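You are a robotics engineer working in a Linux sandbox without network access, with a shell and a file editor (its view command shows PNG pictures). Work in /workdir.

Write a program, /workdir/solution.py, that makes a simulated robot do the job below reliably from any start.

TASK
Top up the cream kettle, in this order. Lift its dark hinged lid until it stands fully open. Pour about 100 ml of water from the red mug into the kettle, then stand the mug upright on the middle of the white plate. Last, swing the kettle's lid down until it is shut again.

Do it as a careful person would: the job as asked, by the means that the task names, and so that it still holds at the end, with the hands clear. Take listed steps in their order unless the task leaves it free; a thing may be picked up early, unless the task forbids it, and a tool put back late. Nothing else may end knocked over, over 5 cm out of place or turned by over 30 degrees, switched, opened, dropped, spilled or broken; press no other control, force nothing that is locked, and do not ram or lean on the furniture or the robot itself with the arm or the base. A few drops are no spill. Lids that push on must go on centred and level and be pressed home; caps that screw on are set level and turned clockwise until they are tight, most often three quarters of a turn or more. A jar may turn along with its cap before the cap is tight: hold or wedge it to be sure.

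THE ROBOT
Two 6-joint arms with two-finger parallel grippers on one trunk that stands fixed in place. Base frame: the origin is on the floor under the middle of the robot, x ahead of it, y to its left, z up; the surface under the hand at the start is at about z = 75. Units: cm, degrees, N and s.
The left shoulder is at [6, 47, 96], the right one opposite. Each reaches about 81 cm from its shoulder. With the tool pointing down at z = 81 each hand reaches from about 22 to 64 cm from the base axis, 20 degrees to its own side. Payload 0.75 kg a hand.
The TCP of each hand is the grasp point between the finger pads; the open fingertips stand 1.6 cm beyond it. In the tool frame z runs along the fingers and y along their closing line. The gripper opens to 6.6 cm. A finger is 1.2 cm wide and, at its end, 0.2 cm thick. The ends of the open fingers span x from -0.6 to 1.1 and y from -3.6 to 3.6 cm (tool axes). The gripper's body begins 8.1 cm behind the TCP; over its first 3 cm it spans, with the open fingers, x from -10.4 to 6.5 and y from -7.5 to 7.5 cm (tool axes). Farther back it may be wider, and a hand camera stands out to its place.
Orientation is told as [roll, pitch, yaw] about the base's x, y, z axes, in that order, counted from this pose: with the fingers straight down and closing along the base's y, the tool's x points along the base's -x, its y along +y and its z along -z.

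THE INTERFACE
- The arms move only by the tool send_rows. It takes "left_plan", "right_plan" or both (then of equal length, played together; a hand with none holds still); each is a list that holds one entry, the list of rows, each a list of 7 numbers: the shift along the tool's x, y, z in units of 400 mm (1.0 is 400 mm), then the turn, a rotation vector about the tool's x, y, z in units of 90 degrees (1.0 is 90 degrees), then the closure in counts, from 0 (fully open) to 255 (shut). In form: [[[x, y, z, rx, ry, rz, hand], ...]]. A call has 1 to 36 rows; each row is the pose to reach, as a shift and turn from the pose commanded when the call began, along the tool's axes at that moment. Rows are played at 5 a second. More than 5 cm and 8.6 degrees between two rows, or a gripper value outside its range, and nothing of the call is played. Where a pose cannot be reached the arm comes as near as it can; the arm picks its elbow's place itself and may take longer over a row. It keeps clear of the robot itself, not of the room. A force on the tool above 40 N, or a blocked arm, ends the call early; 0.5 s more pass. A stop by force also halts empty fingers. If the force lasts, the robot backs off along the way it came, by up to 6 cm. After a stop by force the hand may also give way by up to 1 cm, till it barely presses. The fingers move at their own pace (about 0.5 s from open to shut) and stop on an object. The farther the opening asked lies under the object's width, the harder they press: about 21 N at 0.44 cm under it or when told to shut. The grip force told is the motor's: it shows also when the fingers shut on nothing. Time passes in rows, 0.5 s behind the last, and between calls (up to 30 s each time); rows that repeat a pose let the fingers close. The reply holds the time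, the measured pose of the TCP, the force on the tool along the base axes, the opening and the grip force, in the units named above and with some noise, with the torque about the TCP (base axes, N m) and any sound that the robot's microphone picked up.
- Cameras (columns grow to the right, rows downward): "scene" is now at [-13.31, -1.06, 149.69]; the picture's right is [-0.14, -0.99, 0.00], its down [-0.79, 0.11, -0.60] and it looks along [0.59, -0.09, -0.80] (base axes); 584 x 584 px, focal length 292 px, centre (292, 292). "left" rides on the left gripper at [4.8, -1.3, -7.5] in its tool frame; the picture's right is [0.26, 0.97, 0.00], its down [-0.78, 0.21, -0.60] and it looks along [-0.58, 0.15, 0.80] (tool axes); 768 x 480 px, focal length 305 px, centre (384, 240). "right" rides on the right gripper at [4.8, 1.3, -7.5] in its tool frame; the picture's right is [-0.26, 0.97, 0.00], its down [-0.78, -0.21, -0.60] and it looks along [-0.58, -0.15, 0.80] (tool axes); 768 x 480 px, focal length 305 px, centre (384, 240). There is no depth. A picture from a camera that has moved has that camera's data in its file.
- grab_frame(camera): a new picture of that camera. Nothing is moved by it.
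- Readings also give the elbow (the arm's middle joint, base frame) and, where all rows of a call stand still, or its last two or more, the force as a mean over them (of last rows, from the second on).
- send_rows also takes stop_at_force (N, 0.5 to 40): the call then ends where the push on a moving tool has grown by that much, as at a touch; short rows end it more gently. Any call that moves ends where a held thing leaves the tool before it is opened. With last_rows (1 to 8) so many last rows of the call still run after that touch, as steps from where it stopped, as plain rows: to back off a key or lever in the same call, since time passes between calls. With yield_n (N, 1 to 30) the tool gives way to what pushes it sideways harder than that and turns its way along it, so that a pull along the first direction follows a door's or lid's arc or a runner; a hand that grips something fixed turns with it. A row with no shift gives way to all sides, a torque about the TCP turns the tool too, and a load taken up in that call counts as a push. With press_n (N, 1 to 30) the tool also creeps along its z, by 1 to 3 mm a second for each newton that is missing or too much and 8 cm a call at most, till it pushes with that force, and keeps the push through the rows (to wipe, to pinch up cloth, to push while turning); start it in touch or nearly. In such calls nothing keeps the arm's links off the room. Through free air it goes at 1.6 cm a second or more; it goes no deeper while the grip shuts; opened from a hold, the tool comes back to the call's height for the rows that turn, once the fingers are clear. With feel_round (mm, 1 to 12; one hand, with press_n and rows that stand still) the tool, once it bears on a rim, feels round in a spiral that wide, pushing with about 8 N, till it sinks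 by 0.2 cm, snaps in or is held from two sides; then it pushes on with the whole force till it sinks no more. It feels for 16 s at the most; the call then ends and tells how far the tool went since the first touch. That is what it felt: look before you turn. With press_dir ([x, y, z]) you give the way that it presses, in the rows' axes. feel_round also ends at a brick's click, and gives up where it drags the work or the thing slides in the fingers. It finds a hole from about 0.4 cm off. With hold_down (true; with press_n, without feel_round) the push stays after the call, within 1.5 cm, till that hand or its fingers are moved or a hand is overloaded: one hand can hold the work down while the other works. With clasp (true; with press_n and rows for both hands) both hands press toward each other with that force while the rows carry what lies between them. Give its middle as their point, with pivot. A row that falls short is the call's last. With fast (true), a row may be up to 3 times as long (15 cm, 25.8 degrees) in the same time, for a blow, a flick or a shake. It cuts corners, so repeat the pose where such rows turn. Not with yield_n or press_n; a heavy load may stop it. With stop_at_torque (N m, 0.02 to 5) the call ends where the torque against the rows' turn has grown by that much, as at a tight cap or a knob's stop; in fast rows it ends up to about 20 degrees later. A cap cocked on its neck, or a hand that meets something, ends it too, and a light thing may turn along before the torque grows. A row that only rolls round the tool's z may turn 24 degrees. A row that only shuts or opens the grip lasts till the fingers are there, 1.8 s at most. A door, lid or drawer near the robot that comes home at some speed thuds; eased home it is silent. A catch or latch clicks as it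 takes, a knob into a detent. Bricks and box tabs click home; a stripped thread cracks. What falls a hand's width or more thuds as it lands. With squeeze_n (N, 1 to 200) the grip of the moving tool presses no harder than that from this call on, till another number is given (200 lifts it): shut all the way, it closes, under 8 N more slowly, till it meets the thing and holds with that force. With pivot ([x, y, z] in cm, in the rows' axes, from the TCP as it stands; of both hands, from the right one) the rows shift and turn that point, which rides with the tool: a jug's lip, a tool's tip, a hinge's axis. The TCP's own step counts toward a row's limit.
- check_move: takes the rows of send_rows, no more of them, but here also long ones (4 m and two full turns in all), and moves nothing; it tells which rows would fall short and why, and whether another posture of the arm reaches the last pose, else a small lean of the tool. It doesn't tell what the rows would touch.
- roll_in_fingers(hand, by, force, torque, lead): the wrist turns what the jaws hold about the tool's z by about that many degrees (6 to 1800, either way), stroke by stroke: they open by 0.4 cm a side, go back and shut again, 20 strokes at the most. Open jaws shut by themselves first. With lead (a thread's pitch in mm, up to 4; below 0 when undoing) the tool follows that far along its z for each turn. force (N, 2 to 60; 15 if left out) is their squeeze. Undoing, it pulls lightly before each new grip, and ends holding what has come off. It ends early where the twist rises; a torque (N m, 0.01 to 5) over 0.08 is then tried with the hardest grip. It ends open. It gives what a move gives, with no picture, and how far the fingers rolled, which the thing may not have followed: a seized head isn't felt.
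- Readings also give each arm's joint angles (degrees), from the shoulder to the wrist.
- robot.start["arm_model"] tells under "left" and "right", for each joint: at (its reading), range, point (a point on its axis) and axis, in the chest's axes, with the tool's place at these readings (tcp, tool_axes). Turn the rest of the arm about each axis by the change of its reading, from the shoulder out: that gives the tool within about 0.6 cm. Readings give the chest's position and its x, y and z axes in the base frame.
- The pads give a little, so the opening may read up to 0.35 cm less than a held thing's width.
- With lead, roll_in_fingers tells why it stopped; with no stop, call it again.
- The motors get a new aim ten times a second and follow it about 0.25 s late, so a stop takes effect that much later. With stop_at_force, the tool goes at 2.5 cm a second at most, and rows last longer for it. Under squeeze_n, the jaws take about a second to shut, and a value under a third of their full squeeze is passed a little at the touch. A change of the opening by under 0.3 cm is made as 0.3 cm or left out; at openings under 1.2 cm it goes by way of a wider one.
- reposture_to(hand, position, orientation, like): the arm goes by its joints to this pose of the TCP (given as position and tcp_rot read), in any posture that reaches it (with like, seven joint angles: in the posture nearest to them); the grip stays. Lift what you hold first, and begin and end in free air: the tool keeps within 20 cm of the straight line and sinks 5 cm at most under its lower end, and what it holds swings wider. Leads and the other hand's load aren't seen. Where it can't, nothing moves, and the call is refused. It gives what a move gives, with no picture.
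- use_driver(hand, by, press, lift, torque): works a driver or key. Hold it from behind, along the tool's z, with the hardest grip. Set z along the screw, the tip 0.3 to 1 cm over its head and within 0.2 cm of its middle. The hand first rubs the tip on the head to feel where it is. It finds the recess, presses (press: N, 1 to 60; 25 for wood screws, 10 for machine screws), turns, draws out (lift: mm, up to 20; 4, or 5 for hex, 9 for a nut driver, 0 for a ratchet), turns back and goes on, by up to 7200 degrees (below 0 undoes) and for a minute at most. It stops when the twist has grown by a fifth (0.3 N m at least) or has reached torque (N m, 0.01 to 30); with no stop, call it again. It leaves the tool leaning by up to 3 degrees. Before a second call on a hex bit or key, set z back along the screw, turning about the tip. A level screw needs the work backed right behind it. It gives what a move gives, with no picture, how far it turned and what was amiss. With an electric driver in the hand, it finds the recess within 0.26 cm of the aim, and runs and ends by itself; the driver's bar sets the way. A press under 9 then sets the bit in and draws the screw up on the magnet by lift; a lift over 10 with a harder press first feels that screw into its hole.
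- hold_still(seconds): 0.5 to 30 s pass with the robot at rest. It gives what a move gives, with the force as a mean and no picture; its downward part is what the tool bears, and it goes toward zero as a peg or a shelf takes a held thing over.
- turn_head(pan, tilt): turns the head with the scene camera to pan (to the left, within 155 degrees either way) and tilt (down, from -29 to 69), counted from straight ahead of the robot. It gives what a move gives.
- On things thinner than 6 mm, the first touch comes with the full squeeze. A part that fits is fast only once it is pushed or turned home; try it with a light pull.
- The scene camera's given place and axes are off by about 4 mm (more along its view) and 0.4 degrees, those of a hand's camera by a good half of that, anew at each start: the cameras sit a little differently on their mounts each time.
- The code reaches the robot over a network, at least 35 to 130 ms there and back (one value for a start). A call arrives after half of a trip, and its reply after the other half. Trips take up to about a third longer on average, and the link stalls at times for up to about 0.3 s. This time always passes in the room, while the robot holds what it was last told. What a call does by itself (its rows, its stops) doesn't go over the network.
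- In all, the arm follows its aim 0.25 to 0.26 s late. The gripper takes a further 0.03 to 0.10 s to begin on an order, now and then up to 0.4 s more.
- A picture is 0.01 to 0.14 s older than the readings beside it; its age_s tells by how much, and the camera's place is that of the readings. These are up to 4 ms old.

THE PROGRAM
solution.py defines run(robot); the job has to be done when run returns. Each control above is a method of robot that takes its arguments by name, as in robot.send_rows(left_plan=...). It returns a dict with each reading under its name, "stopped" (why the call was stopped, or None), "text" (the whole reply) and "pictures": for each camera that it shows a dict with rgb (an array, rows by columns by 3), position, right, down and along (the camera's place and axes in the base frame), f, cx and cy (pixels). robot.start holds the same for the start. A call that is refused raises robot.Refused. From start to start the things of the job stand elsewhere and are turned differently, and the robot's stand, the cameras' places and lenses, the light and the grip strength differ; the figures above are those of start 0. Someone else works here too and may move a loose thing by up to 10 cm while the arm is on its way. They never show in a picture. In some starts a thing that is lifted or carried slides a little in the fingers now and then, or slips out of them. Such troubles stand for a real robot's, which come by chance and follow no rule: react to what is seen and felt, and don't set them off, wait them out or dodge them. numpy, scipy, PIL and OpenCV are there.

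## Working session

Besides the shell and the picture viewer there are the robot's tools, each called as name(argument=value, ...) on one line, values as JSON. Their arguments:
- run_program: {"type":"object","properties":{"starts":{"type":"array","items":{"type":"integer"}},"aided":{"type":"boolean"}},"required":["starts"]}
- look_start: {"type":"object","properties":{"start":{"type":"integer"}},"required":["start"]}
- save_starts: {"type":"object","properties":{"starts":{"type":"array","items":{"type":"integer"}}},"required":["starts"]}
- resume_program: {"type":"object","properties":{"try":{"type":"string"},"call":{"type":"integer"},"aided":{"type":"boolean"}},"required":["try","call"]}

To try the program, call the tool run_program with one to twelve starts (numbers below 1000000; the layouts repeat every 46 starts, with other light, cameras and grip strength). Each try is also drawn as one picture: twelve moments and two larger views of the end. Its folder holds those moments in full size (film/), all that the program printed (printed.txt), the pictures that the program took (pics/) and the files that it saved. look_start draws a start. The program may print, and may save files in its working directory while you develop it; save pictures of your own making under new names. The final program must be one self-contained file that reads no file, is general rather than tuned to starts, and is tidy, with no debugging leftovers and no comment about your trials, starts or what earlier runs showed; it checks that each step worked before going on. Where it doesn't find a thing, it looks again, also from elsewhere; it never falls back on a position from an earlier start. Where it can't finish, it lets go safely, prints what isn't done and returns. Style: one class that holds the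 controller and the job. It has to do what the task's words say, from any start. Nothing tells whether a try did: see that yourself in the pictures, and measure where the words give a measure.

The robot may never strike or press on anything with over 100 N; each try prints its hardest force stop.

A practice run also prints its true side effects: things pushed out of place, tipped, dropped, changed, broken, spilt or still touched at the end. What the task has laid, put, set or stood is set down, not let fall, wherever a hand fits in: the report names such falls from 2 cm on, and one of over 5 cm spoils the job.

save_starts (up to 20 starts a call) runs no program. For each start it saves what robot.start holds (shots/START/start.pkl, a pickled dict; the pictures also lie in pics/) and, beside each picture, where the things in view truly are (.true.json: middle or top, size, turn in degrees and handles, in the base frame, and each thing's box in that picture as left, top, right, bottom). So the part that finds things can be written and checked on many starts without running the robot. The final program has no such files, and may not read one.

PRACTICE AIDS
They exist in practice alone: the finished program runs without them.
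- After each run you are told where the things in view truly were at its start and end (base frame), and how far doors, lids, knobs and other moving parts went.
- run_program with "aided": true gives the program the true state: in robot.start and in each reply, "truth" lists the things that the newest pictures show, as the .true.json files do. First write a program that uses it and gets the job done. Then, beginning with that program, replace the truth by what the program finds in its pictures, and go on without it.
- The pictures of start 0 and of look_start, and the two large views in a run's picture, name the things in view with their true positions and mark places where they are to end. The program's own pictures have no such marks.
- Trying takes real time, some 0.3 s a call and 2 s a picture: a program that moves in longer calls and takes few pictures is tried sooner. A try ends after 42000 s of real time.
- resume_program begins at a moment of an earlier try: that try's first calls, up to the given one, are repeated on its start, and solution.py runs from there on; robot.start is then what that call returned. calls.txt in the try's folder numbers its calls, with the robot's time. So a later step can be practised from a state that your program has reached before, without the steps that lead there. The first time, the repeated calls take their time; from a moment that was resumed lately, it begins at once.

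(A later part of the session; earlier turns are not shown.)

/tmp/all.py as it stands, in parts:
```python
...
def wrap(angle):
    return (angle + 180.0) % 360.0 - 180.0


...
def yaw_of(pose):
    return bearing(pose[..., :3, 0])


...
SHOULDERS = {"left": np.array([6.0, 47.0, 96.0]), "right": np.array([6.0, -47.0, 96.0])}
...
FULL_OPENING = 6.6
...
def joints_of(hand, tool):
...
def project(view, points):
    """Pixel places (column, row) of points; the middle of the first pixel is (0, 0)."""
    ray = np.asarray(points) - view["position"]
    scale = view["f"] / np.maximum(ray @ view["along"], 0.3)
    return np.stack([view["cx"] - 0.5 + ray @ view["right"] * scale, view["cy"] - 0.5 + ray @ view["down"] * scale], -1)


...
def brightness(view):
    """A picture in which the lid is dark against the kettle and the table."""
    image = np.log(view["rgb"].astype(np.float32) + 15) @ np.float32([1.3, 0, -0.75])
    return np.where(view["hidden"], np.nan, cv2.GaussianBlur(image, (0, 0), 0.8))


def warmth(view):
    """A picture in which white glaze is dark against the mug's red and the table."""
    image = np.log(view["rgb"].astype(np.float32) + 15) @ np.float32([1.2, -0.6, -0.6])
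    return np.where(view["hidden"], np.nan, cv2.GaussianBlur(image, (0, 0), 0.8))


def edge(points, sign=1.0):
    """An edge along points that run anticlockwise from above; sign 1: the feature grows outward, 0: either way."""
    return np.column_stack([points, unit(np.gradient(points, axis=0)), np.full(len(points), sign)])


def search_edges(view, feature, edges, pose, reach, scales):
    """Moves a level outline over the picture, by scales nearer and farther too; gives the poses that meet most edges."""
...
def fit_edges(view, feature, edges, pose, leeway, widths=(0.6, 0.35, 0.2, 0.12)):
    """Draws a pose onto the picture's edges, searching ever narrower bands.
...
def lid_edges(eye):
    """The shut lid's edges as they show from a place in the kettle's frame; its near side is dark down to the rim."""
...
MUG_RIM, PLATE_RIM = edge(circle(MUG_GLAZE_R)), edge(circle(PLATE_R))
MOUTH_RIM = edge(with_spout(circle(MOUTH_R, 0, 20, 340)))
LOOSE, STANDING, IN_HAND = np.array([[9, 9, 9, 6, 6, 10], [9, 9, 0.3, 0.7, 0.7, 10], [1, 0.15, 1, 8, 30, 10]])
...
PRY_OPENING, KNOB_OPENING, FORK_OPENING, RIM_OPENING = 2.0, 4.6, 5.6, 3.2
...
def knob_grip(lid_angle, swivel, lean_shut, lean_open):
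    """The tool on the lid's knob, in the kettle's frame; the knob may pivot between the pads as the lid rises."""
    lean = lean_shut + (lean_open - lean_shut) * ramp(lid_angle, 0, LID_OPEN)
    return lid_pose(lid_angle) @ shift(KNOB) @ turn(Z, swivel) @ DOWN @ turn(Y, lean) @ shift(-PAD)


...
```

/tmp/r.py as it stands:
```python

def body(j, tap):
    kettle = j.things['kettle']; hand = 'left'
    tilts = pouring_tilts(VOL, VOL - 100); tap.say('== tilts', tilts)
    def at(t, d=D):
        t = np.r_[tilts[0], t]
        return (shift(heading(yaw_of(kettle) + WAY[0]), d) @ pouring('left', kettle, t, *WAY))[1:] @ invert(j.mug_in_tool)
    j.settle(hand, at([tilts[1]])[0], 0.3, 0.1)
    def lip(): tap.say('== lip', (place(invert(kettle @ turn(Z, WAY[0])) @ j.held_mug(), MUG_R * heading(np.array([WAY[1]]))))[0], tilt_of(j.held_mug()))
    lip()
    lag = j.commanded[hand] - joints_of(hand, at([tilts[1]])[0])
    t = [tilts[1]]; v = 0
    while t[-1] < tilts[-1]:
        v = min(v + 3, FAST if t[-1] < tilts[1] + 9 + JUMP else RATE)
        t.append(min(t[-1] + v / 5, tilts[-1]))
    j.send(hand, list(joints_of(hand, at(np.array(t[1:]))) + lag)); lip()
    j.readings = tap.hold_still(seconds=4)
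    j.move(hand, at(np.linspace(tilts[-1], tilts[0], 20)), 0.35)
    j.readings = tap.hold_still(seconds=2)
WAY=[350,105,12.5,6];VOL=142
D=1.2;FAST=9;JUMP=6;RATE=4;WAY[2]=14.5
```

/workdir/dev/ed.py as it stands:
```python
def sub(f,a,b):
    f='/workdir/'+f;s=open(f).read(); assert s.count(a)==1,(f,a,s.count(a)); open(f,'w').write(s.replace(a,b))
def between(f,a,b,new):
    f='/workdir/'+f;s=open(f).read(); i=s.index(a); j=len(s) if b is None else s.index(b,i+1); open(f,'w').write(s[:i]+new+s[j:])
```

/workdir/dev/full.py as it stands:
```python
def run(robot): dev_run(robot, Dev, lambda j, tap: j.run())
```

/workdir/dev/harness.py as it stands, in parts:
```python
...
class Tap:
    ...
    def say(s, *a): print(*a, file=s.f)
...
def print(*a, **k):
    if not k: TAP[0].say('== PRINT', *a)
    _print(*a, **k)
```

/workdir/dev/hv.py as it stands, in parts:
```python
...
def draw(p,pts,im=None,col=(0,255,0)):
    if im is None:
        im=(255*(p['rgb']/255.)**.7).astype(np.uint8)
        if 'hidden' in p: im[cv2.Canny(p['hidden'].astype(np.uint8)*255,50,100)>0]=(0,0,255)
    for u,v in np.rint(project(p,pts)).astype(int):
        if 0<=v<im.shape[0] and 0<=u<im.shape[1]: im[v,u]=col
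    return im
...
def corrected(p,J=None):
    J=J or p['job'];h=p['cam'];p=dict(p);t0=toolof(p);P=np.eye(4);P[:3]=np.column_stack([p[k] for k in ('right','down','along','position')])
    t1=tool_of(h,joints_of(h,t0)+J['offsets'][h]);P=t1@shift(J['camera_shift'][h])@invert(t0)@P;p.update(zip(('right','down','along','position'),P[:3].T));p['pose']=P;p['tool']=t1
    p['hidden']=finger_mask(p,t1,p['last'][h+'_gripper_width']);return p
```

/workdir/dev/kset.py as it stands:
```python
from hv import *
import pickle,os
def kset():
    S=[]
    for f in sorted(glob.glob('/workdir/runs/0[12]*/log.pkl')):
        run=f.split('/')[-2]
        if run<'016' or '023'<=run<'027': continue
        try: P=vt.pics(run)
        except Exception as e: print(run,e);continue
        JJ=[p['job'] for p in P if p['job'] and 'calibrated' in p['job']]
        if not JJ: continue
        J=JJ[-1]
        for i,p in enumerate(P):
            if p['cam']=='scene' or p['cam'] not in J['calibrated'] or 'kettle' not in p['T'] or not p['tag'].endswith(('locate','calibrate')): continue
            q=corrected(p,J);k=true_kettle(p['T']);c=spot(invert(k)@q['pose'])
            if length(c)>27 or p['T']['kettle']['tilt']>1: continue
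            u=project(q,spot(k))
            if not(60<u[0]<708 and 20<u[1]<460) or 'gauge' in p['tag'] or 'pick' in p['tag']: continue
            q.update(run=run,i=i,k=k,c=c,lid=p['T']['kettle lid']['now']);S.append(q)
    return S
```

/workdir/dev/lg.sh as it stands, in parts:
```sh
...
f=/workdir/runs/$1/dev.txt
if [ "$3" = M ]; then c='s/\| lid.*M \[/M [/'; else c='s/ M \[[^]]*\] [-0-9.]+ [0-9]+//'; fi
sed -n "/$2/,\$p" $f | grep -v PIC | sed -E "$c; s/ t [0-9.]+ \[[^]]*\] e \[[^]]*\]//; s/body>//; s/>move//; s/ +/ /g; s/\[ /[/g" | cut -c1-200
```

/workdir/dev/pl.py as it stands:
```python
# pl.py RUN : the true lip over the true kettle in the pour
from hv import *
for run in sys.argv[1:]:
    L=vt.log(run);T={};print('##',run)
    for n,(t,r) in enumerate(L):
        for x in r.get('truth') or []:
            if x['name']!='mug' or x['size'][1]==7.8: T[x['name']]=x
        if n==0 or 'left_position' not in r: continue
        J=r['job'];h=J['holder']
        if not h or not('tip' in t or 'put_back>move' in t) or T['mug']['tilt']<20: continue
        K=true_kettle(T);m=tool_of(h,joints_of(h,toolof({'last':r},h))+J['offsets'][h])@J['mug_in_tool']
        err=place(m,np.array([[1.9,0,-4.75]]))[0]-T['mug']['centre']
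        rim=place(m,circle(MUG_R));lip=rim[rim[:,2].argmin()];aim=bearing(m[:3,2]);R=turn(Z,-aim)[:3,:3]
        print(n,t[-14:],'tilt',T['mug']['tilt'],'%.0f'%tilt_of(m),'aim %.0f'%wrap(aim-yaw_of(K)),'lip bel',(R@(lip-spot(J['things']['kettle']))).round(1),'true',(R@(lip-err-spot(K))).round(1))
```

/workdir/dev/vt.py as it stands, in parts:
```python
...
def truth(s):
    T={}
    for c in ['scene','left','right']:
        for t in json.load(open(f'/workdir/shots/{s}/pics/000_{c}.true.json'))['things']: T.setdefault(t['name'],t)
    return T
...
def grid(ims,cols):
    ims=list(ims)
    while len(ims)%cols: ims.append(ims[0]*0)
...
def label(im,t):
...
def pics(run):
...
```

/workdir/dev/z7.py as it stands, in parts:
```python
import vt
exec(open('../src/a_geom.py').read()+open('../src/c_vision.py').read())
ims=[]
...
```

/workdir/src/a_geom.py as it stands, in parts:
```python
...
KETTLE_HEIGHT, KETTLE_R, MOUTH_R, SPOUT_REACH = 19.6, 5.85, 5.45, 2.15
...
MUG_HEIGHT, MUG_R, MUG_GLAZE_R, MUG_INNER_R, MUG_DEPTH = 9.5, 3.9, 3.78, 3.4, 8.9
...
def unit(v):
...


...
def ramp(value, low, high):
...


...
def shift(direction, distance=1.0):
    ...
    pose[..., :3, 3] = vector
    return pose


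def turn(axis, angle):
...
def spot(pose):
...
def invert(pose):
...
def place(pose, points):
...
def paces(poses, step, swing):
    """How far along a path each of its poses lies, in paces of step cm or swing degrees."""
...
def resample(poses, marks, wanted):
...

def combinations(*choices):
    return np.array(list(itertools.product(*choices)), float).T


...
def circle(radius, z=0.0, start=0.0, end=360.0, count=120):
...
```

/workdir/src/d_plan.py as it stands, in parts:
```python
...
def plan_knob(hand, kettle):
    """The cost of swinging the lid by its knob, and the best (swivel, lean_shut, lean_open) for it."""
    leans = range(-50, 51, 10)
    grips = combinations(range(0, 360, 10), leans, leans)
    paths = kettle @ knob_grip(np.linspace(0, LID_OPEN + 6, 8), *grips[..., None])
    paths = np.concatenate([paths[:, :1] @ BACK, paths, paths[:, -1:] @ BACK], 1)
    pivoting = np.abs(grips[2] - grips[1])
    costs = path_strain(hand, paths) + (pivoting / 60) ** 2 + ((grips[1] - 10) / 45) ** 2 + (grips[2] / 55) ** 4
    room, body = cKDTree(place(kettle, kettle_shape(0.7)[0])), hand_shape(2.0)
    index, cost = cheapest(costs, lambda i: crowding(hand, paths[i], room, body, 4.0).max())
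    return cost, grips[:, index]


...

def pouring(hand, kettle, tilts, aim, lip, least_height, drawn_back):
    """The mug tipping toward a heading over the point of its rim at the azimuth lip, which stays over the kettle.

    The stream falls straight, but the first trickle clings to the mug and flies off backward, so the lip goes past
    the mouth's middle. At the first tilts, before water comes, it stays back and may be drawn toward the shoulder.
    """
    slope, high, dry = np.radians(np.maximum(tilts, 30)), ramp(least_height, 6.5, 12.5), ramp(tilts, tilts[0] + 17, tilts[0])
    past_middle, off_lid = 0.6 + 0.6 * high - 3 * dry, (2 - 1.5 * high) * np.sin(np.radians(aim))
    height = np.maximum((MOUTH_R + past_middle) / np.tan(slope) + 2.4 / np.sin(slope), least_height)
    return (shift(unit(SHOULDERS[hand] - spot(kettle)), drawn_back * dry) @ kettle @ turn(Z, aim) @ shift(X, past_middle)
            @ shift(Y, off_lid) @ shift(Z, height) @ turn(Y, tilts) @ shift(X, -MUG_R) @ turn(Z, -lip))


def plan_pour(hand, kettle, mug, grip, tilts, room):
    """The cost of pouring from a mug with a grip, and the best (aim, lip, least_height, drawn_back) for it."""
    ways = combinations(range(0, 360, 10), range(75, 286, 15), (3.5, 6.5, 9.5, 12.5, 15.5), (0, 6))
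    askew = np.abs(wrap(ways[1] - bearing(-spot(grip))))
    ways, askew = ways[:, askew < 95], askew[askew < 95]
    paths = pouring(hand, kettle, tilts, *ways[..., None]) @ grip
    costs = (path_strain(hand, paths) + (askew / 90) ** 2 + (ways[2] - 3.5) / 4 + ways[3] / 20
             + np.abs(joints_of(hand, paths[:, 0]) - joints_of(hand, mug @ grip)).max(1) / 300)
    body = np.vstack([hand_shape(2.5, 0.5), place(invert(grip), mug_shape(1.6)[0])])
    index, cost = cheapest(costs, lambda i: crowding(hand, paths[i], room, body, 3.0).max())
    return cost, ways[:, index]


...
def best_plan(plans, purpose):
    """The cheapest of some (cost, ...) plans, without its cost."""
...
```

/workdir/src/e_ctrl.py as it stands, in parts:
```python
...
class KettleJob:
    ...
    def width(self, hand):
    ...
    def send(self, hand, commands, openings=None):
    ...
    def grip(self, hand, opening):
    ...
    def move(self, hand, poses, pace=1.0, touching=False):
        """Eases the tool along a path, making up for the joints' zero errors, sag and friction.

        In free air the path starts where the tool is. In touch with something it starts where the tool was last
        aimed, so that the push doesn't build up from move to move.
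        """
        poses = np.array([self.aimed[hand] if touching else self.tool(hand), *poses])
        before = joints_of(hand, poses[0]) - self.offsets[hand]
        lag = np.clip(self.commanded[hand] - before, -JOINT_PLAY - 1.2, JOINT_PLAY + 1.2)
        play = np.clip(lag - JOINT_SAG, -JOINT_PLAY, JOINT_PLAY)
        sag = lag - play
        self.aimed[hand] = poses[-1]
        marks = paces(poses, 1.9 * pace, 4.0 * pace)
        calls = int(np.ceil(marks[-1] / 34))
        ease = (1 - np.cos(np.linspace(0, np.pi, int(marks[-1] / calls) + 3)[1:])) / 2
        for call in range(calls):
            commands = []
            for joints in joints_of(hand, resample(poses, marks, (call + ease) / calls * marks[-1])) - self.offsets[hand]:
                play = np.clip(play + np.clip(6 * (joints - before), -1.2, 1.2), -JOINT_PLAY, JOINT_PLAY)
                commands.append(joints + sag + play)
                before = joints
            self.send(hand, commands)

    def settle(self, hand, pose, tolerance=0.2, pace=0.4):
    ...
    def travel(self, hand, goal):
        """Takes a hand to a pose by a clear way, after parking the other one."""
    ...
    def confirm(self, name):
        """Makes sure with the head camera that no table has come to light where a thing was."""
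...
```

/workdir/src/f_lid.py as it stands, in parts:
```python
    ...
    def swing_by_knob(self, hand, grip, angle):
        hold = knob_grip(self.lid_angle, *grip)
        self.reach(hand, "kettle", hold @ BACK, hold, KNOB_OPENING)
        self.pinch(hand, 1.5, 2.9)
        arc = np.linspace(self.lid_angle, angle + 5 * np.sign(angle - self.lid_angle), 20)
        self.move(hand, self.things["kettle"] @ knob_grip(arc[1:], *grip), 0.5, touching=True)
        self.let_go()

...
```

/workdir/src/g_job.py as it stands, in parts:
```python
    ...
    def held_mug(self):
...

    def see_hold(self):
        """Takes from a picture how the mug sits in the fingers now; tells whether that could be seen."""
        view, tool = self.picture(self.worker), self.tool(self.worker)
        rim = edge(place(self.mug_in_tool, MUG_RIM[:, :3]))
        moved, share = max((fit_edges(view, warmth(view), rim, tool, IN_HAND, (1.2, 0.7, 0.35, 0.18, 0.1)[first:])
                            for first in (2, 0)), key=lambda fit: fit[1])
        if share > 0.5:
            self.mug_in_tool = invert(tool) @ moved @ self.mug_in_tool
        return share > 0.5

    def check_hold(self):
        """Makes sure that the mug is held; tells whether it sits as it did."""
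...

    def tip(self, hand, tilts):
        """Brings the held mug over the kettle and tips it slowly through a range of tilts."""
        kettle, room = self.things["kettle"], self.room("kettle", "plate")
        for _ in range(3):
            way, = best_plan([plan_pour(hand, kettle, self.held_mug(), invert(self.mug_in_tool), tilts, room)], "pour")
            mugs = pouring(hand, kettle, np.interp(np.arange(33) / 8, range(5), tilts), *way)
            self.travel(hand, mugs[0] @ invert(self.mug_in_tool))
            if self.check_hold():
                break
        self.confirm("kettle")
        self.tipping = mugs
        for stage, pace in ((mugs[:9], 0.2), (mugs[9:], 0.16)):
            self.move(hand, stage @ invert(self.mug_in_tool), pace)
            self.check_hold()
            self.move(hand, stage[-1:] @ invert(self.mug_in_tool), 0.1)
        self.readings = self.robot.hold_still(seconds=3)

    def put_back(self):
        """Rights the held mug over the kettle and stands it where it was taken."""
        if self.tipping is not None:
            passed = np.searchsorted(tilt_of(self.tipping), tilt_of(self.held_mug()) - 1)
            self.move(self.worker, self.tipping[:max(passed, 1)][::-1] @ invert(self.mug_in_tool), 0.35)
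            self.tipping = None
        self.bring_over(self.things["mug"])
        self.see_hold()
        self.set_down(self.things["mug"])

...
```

```bash
cd /workdir/dev
python3 - <<'E'
from ed import *
between('src/d_plan.py','def pouring(hand','def plan_pour(','''def pouring(hand, kettle, tilts, aim, lip, least_height, drawn_back):
    """The mug tipping toward a heading over the point of its rim at the azimuth lip, which stays over the kettle.

    At the first tilts, before water comes, it keeps back a little and may be drawn toward the shoulder.
    """
    slope, dry = np.radians(np.maximum(tilts, 30)), ramp(tilts, tilts[0] + 17, tilts[0])
    past_middle, off_lid = 0.6 - 3 * dry, np.interp(least_height, [6.5, 12.5], [2, 0.5]) * np.sin(np.radians(aim))
    height = np.maximum((MOUTH_R + past_middle) / np.tan(slope) + 2.4 / np.sin(slope), least_height)
    return (shift(unit(SHOULDERS[hand] - spot(kettle)), drawn_back * dry) @ kettle @ turn(Z, aim) @ shift(X, past_middle)
            @ shift(Y, off_lid) @ shift(Z, height) @ turn(Y, tilts) @ shift(X, -MUG_R) @ turn(Z, -lip))


''')
sub('src/a_geom.py','def combinations(','''def eased(poses, pace):
    """A path cut into runs of at most 36 rows, each of which starts and ends gently."""
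    marks = paces(poses, 1.9 * pace, 4.0 * pace)
    runs = int(np.ceil(marks[-1] / 34))
    ease = (1 - np.cos(np.linspace(0, np.pi, int(marks[-1] / runs) + 3)[1:])) / 2
    return [resample(poses, marks, (done + ease) / runs * marks[-1]) for done in range(runs)]


def combinations(''')
between('src/e_ctrl.py','        marks = paces(poses, 1.9','                play = np.clip(play +','''        for rows in eased(poses, pace) if pace else [poses[1:]]:
            commands = []
            for joints in joints_of(hand, rows) - self.offsets[hand]:
''')
sub('src/e_ctrl.py','''so that the push doesn't build up from move to move.
''','''so that the push doesn't build up from move to move. Without a pace, each pose takes one row.
''')
between('src/g_job.py','    def tip(self','    def put_back','''    def tip(self, hand, tilts):
        """Brings the held mug over the kettle and tips it, briskly at first, since a trickle would cling to its wall."""
        kettle, room = self.things["kettle"], self.room("kettle", "plate")
        flowing = np.unique(np.minimum(tilts[1] + np.cumsum([0.6, 1.2] + 8 * [1.8] + 26 * [0.8]), tilts[-1]))
        for _ in range(3):
            way, = best_plan([plan_pour(hand, kettle, self.held_mug(), invert(self.mug_in_tool), tilts, room)], "pour")
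            mugs = pouring(hand, kettle, np.r_[np.linspace(*tilts[:2], 9), flowing], *way)
            self.travel(hand, mugs[0] @ invert(self.mug_in_tool))
            if self.check_hold():
                break
        self.confirm("kettle")
        self.tipping = mugs
        self.move(hand, mugs[:9] @ invert(self.mug_in_tool), 0.2)
        self.check_hold()
        self.settle(hand, mugs[8] @ invert(self.mug_in_tool), 0.6, 0.1)
        self.move(hand, mugs[9:] @ invert(self.mug_in_tool), None, touching=True)
        self.readings = self.robot.hold_still(seconds=5)
        self.check_hold()

''')
E
cat > q15.py <<'E'
from hv import *
ims=[]
for a in sys.argv[1:]:
    run,idx=a.split(':');H=[p for p in vt.pics(run) if 'see_hold' in p['tag']]
    for i in map(int,idx.split(',')):
        p=corrected(H[i]);rim=edge(place(p['job']['mug_in_tool'],MUG_RIM[:,:3]))
        moved,share=max((fit_edges(p,warmth(p),rim,p['tool'],IN_HAND,(1.2,0.7,0.35,0.18,0.1)[f:]) for f in (2,0)),key=lambda f:f[1])
        im=draw(p,place(p['tool']@p['job']['mug_in_tool'],circle(MUG_GLAZE_R,count=400)),col=(255,255,0));draw(p,place(moved@p['job']['mug_in_tool'],circle(MUG_GLAZE_R,count=900)),im)
        ims.append(vt.label(cv2.resize(im,None,fx=.62,fy=.62,interpolation=cv2.INTER_AREA),f'{run} {i} {share:.2f}'))
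vt.out(vt.grid(ims,3))
E
python3 q15.py 027_start34:0,1,2,4,7 027_start48:1 027_start67:0,1,2
```

```text
(no output)
```

View /workdir/v/a.png

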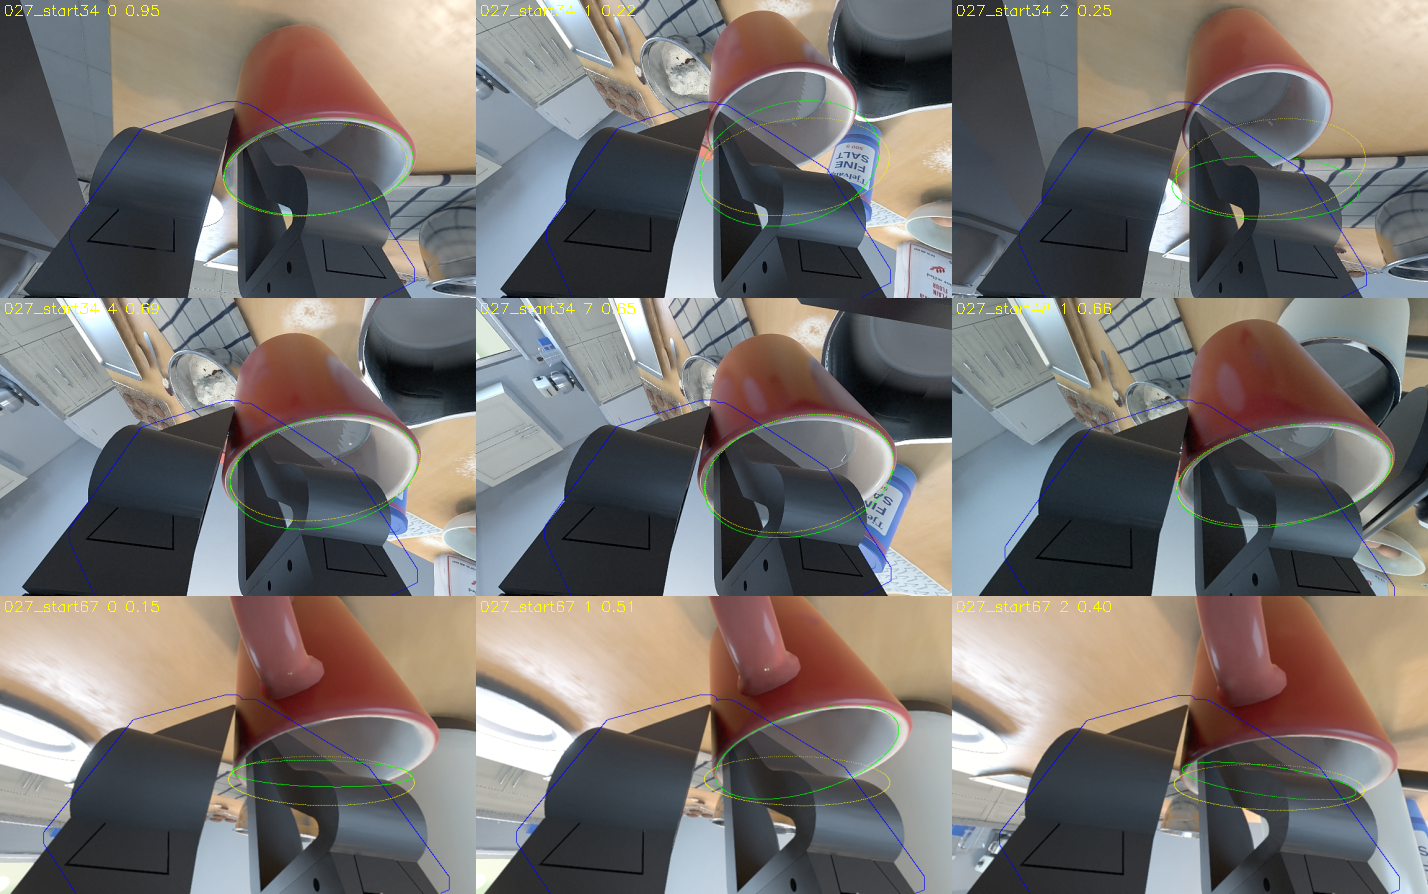

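```bash
cd /workdir; sed -n '/gauge 145/,/trouble/p' runs/027_start67/dev.txt | head -26 | sed -E 's/\| lid.*M \[/M [/; s/ +/ /g' | cut -c1-170; grep -B22 -m1 "gauge 145" runs/027_start67/dev.txt | grep sight; grep -B4 -m1 "passed its limit" runs/027_start67/dev.txt | sed -E 's/\| lid.*//; s/ +/ /g' | cut -c1-170; cd dev; python3 - <<'E'
from hv import *
L=vt.log('027_start67')
for n,(t,r) in enumerate(L):
    if r.get('stopped'): print(n,L[n-1][1].get('right_joint angles'),r['right_joint angles'])
    if t.endswith('pick_up>pinch>grip') or 'knob>pinch' in t: print(n,t,r['left_joint angles'],r['left_grip_force'],r['left_gripper_width'])
for run in ('10','34','48','49','77'):
    print(run,[(r['left_grip_force'],r['left_gripper_width']) for t,r in vt.log('027_start'+run) if 'knob>pinch' in t])
E
```

```text
== gauge 145 [4.9 4.68 4.86 4.64]
== plan pour 6.4
126 reach>travel>move l t 378.3 [41.9 10.6 99.4] e [-0.1 1.6 -0.3] F [ 0 3 -8] w 3.17 M [36.6,-2.3,79.7] 167.0 0 
127 reach>travel>move l t 383.7 [32.7 12. 95.2] e [ 6.1 12.9 -2.6] F [ 0 1 -7] w 3.17 M [36.6,-2.3,79.7] 167.0 0 
128 reach>travel>move l t 389.1 [26. -0.4 97.2] e [-0.6 0.5 -0.7] F [-5 15 -1] w 3.17 M [36.6,-2.3,79.7] 167.0 0 
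129 reach>travel>move l t 391.5 [36.6 -3.8 88.8] e [-0.1 1. -0.9] F [-11 20 -1] w 3.17 M [36.6,-2.3,79.7] 167.0 0 
130 pick_up>reach>locate PIC 34 left
 sight mug [0.78 0.56 0.32] [ 0.2 0.2 -3. ] share 1.00
131 reach>settle>move l t 393.3 [36.7 -3.9 86.2] e [-0. 0.9 -0.8] F [ 2 -5 6] w 3.17 M [36.6,-2.3,79.7] 167.0 0 
132 reach>settle>move l t 394.5 [36.4 -3.8 86.1] e [-0.3 1. -1. ] F [ 12 -20 -3] w 3.17 M [36.6,-2.3,79.7] 167.0 0 
133 reach>settle>move l t 395.9 [36.4 -3.9 86.3] e [-0.3 1. -0.7] F [ 2 -5 -7] w 3.17 M [36.6,-2.3,79.7] 167.0 0 
134 reach>settle>move l t 397.7 [36.7 -3.8 83. ] e [ 0. 1. -0.2] F [ 4 -6 6] w 3.17 M [36.6,-2.3,79.7] 167.0 0 
135 reach>settle>move l t 398.8 [36.7 -3.7 82.3] e [-0.1 1.2 -0.8] F [-7 10 4] w 3.17 M [36.5,-2.3,79.8] 167.0 0 
136 reach>settle>move l t 400.0 [36.5 -3.8 82.5] e [-0.2 1. -0.6] F [ 3 -3 -4] w 3.17 M [36.6,-2.3,79.7] 167.0 0 
137 pick_up>pinch>grip l t 407.0 [36.5 -3.9 82.6] e [-0.2 1. -0.5] F [ 5 -7 -1] w 0.77 M [35.9,-2.2,79.8] 179.0 1 
138 pour>pick_up>move l t 409.0 [36. -3.4 83.5] e [-0.5 1.3 -1.8] F [ -1 2 -13] w 0.74 M [35.6,-2.0,80.1] 178.0 7 
139 check_hold>see_hold>see_hold PIC 35 left
== hold -2.1 [-27.1 0.1] w 0.74 tilt 1.8 sh 0.15 7 err [1.3 0.9 0.8]
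== PRINT trouble: the mug doesn't sit well in the fingers
== gauge 145 [4.86 4.68 4.66 4.86]
== plan pour 6.2
211 reach>travel>move l t 634.0 [38.6 -2.1 91.6] e [-0.2 0.6 -0.6] F [-13 19 -2] w 3.19 M [37.1,-1.6,79.7] -179.0 0 
212 reach>travel>move l t 636.7 [37.7 -3.2 88.7] e [-0.3 1. -0.9] F [-11 21 -2] w 3.19 M [37.1,-1.6,79.7] -179.0 0 
213 pick_up>reach>locate PIC 56 left
 sight mug [0.8 0.5 0.29] [ 0.1 0.3 -3.1] share 1.00
214 reach>settle>move l t 638.5 [37.9 -3.3 86.4] e [-0.1 0.9 -0.7] F [ 3 -6 5] w 3.19 M [37.1,-1.6,79.7] -179.0 0 
     sight kettle [0.54 0.21 0.09] [-0.2  0.1  1. ] share 0.82
     sight mug [0.71 0.5  0.26] [-0.2 -0.1 -3.1] share 0.99
     sight mug [0.76 0.52 0.26] [-0.1 -0.2 -0.2] share 1.00
     sight mug [0.73 0.49 0.22] [-0.   0.2 -0.1] share 1.00
     sight mug [0.7  0.57 0.32] [ 0.  -0.1 -3.1] share 1.00
38 reach>settle>move r t 114.5 [55.8 -1.4 96.8] e [-0.5 -0.2 -0.8] F [18 15 0] w 2.04 
39 reach>settle>move r t 116.1 [57.3 0. 96. ] e [-0.4 -0.3 0.1] F [-18 -18 -2] w 2.04 
40 reach>settle>move r t 117.1 [57.3 0.1 95.5] e [-0.4 -0.2 -0.4] F [-16 -12 3] w 2.02 
41 open_lid>unlatch>grip r t 124.3 [57.6 -0. 96.5] e [-0. -0.3 0.7] F [ 2 2 12] w 4.63 
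42 unlatch>let_go>grip r t 125.1 [57.7 -0.1 96.3] e [ 0. -0.3 0.4] F [-6 -5 -1] w 3.96 
42 [41.8, 43.5, 0.0, 54.3, 3.1, 33.0, -132.0] [41.8, 43.7, 0.0, 54.5, 3.1, 32.8, -132.0]
93 swing_by_knob>pinch>grip [35.1, 38.8, 0.0, 61.4, 26.6, 34.1, 152.1] 32.1 2.28
137 pick_up>pinch>grip [61.2, 42.0, 0.0, 74.8, -9.8, 39.9, 25.1] 5.0 0.77
178 pick_up>pinch>grip [61.4, 42.0, 0.0, 75.5, -15.1, 40.7, 35.8] 4.1 0.79
220 pick_up>pinch>grip [61.8, 43.9, 0.0, 71.7, -18.2, 45.1, 44.0] 25.5 0.72
265 pick_up>pinch>grip [45.2, 46.8, 0.0, 65.5, 32.6, 72.1, -98.1] 31.9 0.62
316 pick_up>pinch>grip [46.3, 44.6, 0.0, 70.0, 33.1, 66.3, -92.1] 32.2 0.65
367 pick_up>pinch>grip [46.7, 42.6, 0.0, 73.8, 33.8, 61.9, -88.5] 32.0 0.65
10 [(31.8, 2.12), (31.7, 2.06), (31.8, 2.12), (31.6, 2.12)]
34 [(32.1, 2.26), (33.0, 2.11)]
48 [(33.3, 2.06), (32.8, 2.1), (33.3, 2.11)]
49 [(29.1, 2.26), (23.3, 0.0), (28.8, 2.07)]
77 [(25.7, 2.3), (25.9, 2.3)]
```

```bash
cd /workdir/dev; python3 - <<'E'
from hv import *
L=vt.log('027_start67')
for n in (136,137,138,140,141,178,179,220,221,41,42):
    t,r=L[n];h='left' if 'left_plan' in r['args'] else 'right'
    print(n,t[-20:],r['time_s'],r[h+'_grip_force'],r[h+'_gripper_width'],[round(6.6*(1-x[6]/255),2) for x in r['args'][h+'_plan'][0]][:8],r['text'].split('time_s')[0][:150].strip())
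import glob
for f in sorted(glob.glob('/workdir/runs/02[0-7]*/log.pkl')):
    run=f.split('/')[-2];L=vt.log(run)
    o=[(round(r['time_s']-L[n-1][1]['time_s'],1),r[h+'_grip_force'],r[h+'_gripper_width']) for n,(t,r) in enumerate(L) if 'up>pinch' in t for h in SHOULDERS if h+'_plan' in r['args']]
    if o: print(run,o)
E
```

```text
136 reach>settle>move 400.0 0.3 3.17 [3.2, 3.2, 3.2] 
137 pick_up>pinch>grip 407.0 5.0 0.77 [2.54, 1.9, 1.27, 0.63, 0.0, 0.0, 0.0] 
138 pour>pick_up>move 409.0 4.5 0.74 [0.0, 0.0, 0.0, 0.0, 0.0, 0.0, 0.0] 
140 ing_over>travel>move 412.4 5.0 0.79 [0.0, 0.0, 0.0, 0.0, 0.0] Traceback (most recent call last):
  File "<stdin>", line 5, in <module>
KeyError: 'time_s'
```

```bash
cd /workdir/dev; python3 - <<'E'
from hv import *
L=vt.log('027_start67')
for n in (178,179,220,221,41,42):
    t,r=L[n];h='left' if 'left_plan' in r['args'] else 'right'
    print(n,t[-20:],r['time_s'],r[h+'_grip_force'],r[h+'_gripper_width'],[round(6.6*(1-x[6]/255),2) for x in r['args'][h+'_plan'][0]][:8],r['text'].split('time_s')[0][:150].strip())
import glob
for f in sorted(glob.glob('/workdir/runs/02[0-7]*/log.pkl')):
    run=f.split('/')[-2];L=[x for x in vt.log(run) if 'time_s' in x[1]]
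    o=[(round(r['time_s']-L[n-1][1]['time_s'],1),r[h+'_grip_force'],r[h+'_gripper_width']) for n,(t,r) in enumerate(L) if 'up>pinch' in t or 'unlatch>grip' in t for h in SHOULDERS if h+'_plan' in r['args']]
    if o: print(run,o)
E
```

```text
178 pick_up>pinch>grip 530.4 4.1 0.79 [2.55, 1.91, 1.28, 0.64, 0.0, 0.0, 0.0] 
179 pour>pick_up>move 532.5 32.0 0.67 [0.0, 0.0, 0.0, 0.0, 0.0, 0.0, 0.0] 
220 pick_up>pinch>grip 647.4 25.5 0.72 [2.55, 1.91, 1.28, 0.64, 0.0, 0.0, 0.0] 
221 pour>pick_up>move 649.4 24.6 0.72 [0.0, 0.0, 0.0, 0.0, 0.0, 0.0, 0.0] 
41 pen_lid>unlatch>grip 124.3 0.1 4.63 [2.58, 3.13, 3.69, 4.24, 4.8, 4.8, 4.8] 
42 unlatch>let_go>grip 125.1 0.0 3.96 [4.1, 3.58, 3.05, 2.53, 2.0, 2.0, 2.0] 
020_start9 [(2.3, 20.3, 0.48)]
021_start11 [(2.3, 32.4, 0.66)]
021_start13 [(2.2, 32.9, 0.46)]
021_start20 [(1.9, 29.6, 0.4)]
021_start34 [(2.9, 33.4, 0.48)]
022_start34 [(3.4, 0.0, 4.59)]
027_start10 [(7.2, 0.0, 4.41), (2.2, 0.0, 4.47), (2.0, 0.0, 4.67), (7.0, 3.4, 0.64), (2.0, 32.0, 0.49)]
027_start34 [(17.0, 0.0, 4.62), (2.2, 33.2, 0.39), (2.3, 33.1, 0.48), (2.2, 32.8, 0.46)]
027_start48 [(1.9, 0.1, 4.54), (7.5, 0.1, 4.38), (3.0, 32.8, 0.46), (2.2, 33.1, 0.37)]
027_start49 [(8.6, 0.0, 4.41), (2.0, 28.2, 0.36), (2.4, 28.6, 0.61), (2.3, 29.4, 0.49)]
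027_start67 [(7.2, 0.1, 4.63), (3.0, 0.1, 4.58), (7.0, 5.0, 0.77), (7.0, 4.1, 0.79), (2.6, 25.5, 0.72), (2.3, 31.9, 0.62), (2.2, 32.2, 0.65), (3.0, 32.0, 0.65)]
027_start77 [(16.8, 0.2, 4.37), (2.3, 25.6, 0.39), (2.3, 26.4, 0.39), (2.2, 25.7, 0.37), (2.2, 25.8, 0.51)]
```

```bash
cd /workdir/dev
python3 - <<'E'
from ed import *
between('src/e_ctrl.py','    def grip(self','    def move(self','''    def grip(self, hand, opening, gently_to=None):
        """Moves the fingers to an opening by small steps; from gently_to on they go at once."""
        start, end = min(self.width(hand), FULL_OPENING), opening if gently_to is None else gently_to
        openings = np.r_[np.linspace(start, end, int(abs(end - start) / 0.5) + 2)[1:], 3 * [opening]]
        self.opening[hand] = opening
        self.send(hand, [self.commanded[hand]] * len(openings), openings)

    def pinch(self, hand, least, most):
        self.grip(hand, 0, most)
        if not least < self.width(hand) < most or self.readings[hand + "_grip_force"] < 10:
            raise RuntimeError(f"the {hand} fingers didn't get a good hold")

''')
E
cat > r5.py <<'E'

def body(j, tap):
    hand = 'left'; grip = GRIP
    def rep(t): tap.say('==', t, j.width(hand), j.readings[hand + '_grip_force'], j.readings['time_s'], tap.truth())
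    rep('start')
    j.opening[hand] = j.width(hand) - UNDER
    j.send(hand, [j.commanded[hand]] * 3); rep('light')
    arc = np.linspace(3, 87, 21)
    for a in (arc[1:8], arc[8:15], arc[15:]):
        j.move(hand, j.things["kettle"] @ knob_grip(a, *grip), 0.5, touching=True); rep('swung')
    j.grip(hand, KNOB_OPENING); rep('open')
E
cp r5.py /tmp/r.py; echo "GRIP=[10,30,0];UNDER=0.12" >> /tmp/r.py; python3 res.py 027_start48 77 /tmp/r.py
```

```text
(no output)
```

resume_program(try="027_start48", call=77, aided=true)

```text
start 48: the program ran to its end; ended at 206 s after 5 calls; force stops 0; side effects: none; picture: runs/030_start48/film.png
truly, at the start (base frame, cm): kettle lid middle [52.6, 13.5, 94.9], turned to -0.0 degrees (shut 0.0, open 82.0); mug middle [34.5, -7.0, 79.7], turned -60.0 degrees; kettle middle [51.6, 16.1, 84.8], turned 112.0 degrees; side plate middle [31.0, -32.1, 76.1], turned -162.0 degrees; teaspoon middle [35.0, 65.0, 75.7], turned -90.0 degrees
truly, at the end (base frame, cm): kettle lid middle [50.8, 18.2, 100.6], turned to 81.8 degrees (shut 0.0, open 82.0); mug middle [34.5, -7.0, 79.7], turned -60.0 degrees; kettle middle [51.6, 16.1, 84.8], turned 110.0 degrees; side plate middle [31.0, -32.1, 76.1], turned -162.0 degrees; lid middle [57.0, 37.0, 85.3], turned -80.0 degrees; choc spread jar middle [57.0, 37.0, 80.5], turned -80.0 degrees; salt drum lid middle [81.4, 25.5, 92.8], turned -65.0 degrees; mug middle [73.9, 11.3, 79.8], turned -20.0 degrees; salt drum middle [81.4, 25.5, 84.0], turned -65.0 degrees
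truly, parts that move: kettle lid turns from 0 (shut) to 82 (open) degrees: -0 at the start, -0 to 82 on the way, 81.8 at the end; dial turns from 0 (shut) to 355 (open) degrees: 0 at the start, 0 to 0 on the way, 0 at the end
```

```bash
cd /workdir; grep -hE "^==|Error" $(ls -d runs/* | tail -1)/dev.txt | sed 's/ M .*//'
```

```text
== start 2.06 32.9 194.3 | lid 5.1 K [51.8,16.0,84.8] 112.0 0
== light 2.1 7.3 195.4 | lid 5.2 K [51.8,16.0,84.8] 112.0 0
== swung 2.11 7.8 198.2 | lid 28.6 K [51.7,16.0,84.8] 112.0 1
== swung 2.11 9.2 201.0 | lid 62.6 K [51.7,16.0,84.8] 112.0 0
== swung 2.14 10.3 203.5 | lid 82.0 K [51.6,16.2,84.9] 111.0 1
== open 4.6 0.2 206.1 | lid 81.8 K [51.6,16.1,84.8] 110.0 0
```

```bash
cd /workdir/dev; python3 - <<'E'
from ed import *
sub('src/f_lid.py','''        self.pinch(hand, 1.5, 2.9)
''','''        self.pinch(hand, 1.85, 2.9)
        self.grip(hand, self.width(hand) - 0.12)  # lightly, so that the knob can pivot
''')
sub('src/d_plan.py','(pivoting / 60) ** 2','(pivoting / 45) ** 2')
E
sed -i "s/if run<'016' or '023'<=run<'027': continue/if run<FIRST or '023'<=run<'027' or '028'<=run<'031': continue/; s/def kset():/def kset(FIRST='016'):/; s/runs\/0\[12\]/runs\/0[1-9]/" kset.py
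cat > q16.py <<'E'
from kset import *
S=kset('027');ims=[];o=[]
def best(s,E,k): 
    f=brightness(s);return max((fit_edges(s,f,E,r,STANDING) for r in search_edges(s,f,E,k,5.,[1.])),key=lambda x:x[1])
for s in S:
    if 'calib' in s['tag']: continue
    k=s['job']['things']['kettle'];E=lid_edges(spot(invert(k)@s['pose']))
    pl,a=best(s,E,k);pm,b=best(s,MOUTH_RIM,k)
    good,bad=(b,a) if s['lid']>70 else (a,b);o.append((s['lid'],good,bad))
    if s['lid']>70 or good<.62 or bad>good-.15:
        print(s['run'],s['i'],s['c'].round(),s['lid'],'%.2f %.2f'%(a,b),(spot(pm)-spot(s['k'])).round(1),round(wrap(yaw_of(pm)-yaw_of(s['k']))))
        im=draw(s,place(pl,E[:,:3]),col=(255,0,0));draw(s,place(pm,MOUTH_RIM[:,:3]),im);u,v=project(s,spot(s['k'])+2*Z)
        ims.append(vt.label(cv2.resize(cv2.getRectSubPix(im,(400,400),(float(u),float(v))),(280,280),interpolation=cv2.INTER_AREA),f"{s['run'][9:]} {s['i']} {a:.2f} {b:.2f}"))
vt.out(vt.grid(ims,5));print(len(o))
E
python3 q16.py
```

```text
027_start10 22 [-1. -2. 16.] 2.9 0.60 0.42 [1.3 0.3 0.4] -1
027_start10 30 [  1. -12.  15.] 2.9 0.60 0.54 [0.3 1.2 0.6] 1
027_start10 34 [  1. -11.  15.] 81.7 0.50 0.79 [0.6 0.8 0.1] -2
027_start10 36 [  0. -13.  14.] 81.7 0.44 0.80 [0.6 0.8 0. ] -2
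027_start10 38 [  1. -13.  15.] 81.7 0.45 0.81 [0.6 0.8 0. ] -2
027_start10 73 [  1. -11.  14.] 81.7 0.54 0.82 [0.6 0.8 0.1] -2
027_start10 78 [ 8. -8. 15.] 2.9 0.60 0.46 [0.1 0.8 0.5] -2
027_start34 15 [ -6. -11.  14.] 82.0 0.77 0.84 [0.4 0.2 0.1] -4
027_start34 17 [ -4. -15.  10.] 82.0 0.38 0.77 [0.2 0.6 0.3] -3
027_start34 29 [ -6. -11.  14.] 82.0 0.76 0.77 [0.4 0.2 0.1] -4
027_start34 66 [ -6. -11.  14.] 81.9 0.76 0.60 [0.2 0.5 0.4] -3
027_start34 68 [ 0. -9. 14.] 82.0 0.56 0.45 [-0.3  0.5  0.1] -42
027_start34 69 [-0. -7. 13.] 82.0 0.49 0.64 [ 0.3 -0.2 -0.5] -37
027_start34 72 [-2. -8. 17.] 81.8 0.53 0.54 [-0.1  0.4  0.2] -4
027_start34 75 [-10.  -8.  15.] 81.8 0.63 0.79 [0.4 0.4 0.1] 2
027_start34 81 [-7. -2. 16.] 2.9 0.68 0.77 [ 0.6 -0.3  0.4] 3
027_start48 19 [ 5. 11. 13.] 2.8 0.63 0.51 [-0.6 -0.8 -0.1] -3
027_start48 26 [-13.   8.   9.] 2.9 0.54 0.66 [ 1.4 -0.4 -0.2] -9
027_start48 31 [-8. 11. 13.] 81.9 0.43 0.88 [-0.1 -0.8 -0.4] 1
027_start48 33 [-7. 11. 13.] 81.9 0.42 0.84 [-0.1 -0.8 -0.5] 1
027_start48 61 [-7. 10. 14.] 81.9 0.38 0.81 [-0.4 -0.8 -0.1] 1
027_start49 10 [-2. 14.  4.] -0.0 0.55 0.42 [ 0.9 -0.9 -0.2] 0
027_start49 23 [  1. -10.  21.] 82.0 0.65 0.86 [ 0.   0.3 -0.1] -6
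027_start49 31 [ 2.  3. 23.] 82.0 0.64 0.71 [-0.4 -0.  -0. ] -1
027_start49 61 [  2. -15.  18.] 81.9 0.69 0.69 [-0.   0.4  0. ] -3
027_start49 65 [  2. -15.  18.] 81.9 0.63 0.81 [ 0.   0.1 -0.4] -4
027_start49 71 [-3. -4. 16.] 2.9 0.75 0.70 [-0.4 -0.6 -0.2] 6
027_start67 10 [-14.   3.  10.] -0.0 0.67 0.60 [ 1.4  0.6 -0.1] 9
027_start67 26 [-3. 11. 14.] 81.9 0.43 0.87 [0.7 0.2 0.2] 2
027_start67 28 [-3. 14. 18.] 81.9 0.41 0.82 [0.5 0.2 0.1] 1
027_start67 39 [ 2. 15. 17.] 81.9 0.54 0.85 [0.6 0.3 0. ] 0
027_start67 50 [-4. 15. 17.] 81.9 0.46 0.86 [0.6 0.2 0.1] 0
027_start67 61 [-2. 11. 14.] 81.9 0.43 0.89 [0.8 0.2 0.1] -2
027_start67 75 [ 2. 15. 18.] 81.9 0.51 0.84 [0.6 0.3 0. ] 0
027_start67 89 [-4. 15. 17.] 81.9 0.39 0.82 [0.6 0.2 0.1] 1
027_start77 15 [-6. 10. 15.] 82.0 0.48 0.81 [-0.4  0.5  0.6] 3
027_start77 30 [-7. 11. 16.] 82.0 0.48 0.80 [-0.1  0.4  0.5] 3
027_start77 70 [-7. 10. 14.] 81.9 0.58 0.83 [0.  0.4 0.3] 4
027_start77 73 [-6. 11. 15.] 2.9 0.51 0.43 [-0.3  0.6  0.4] 5
85
```

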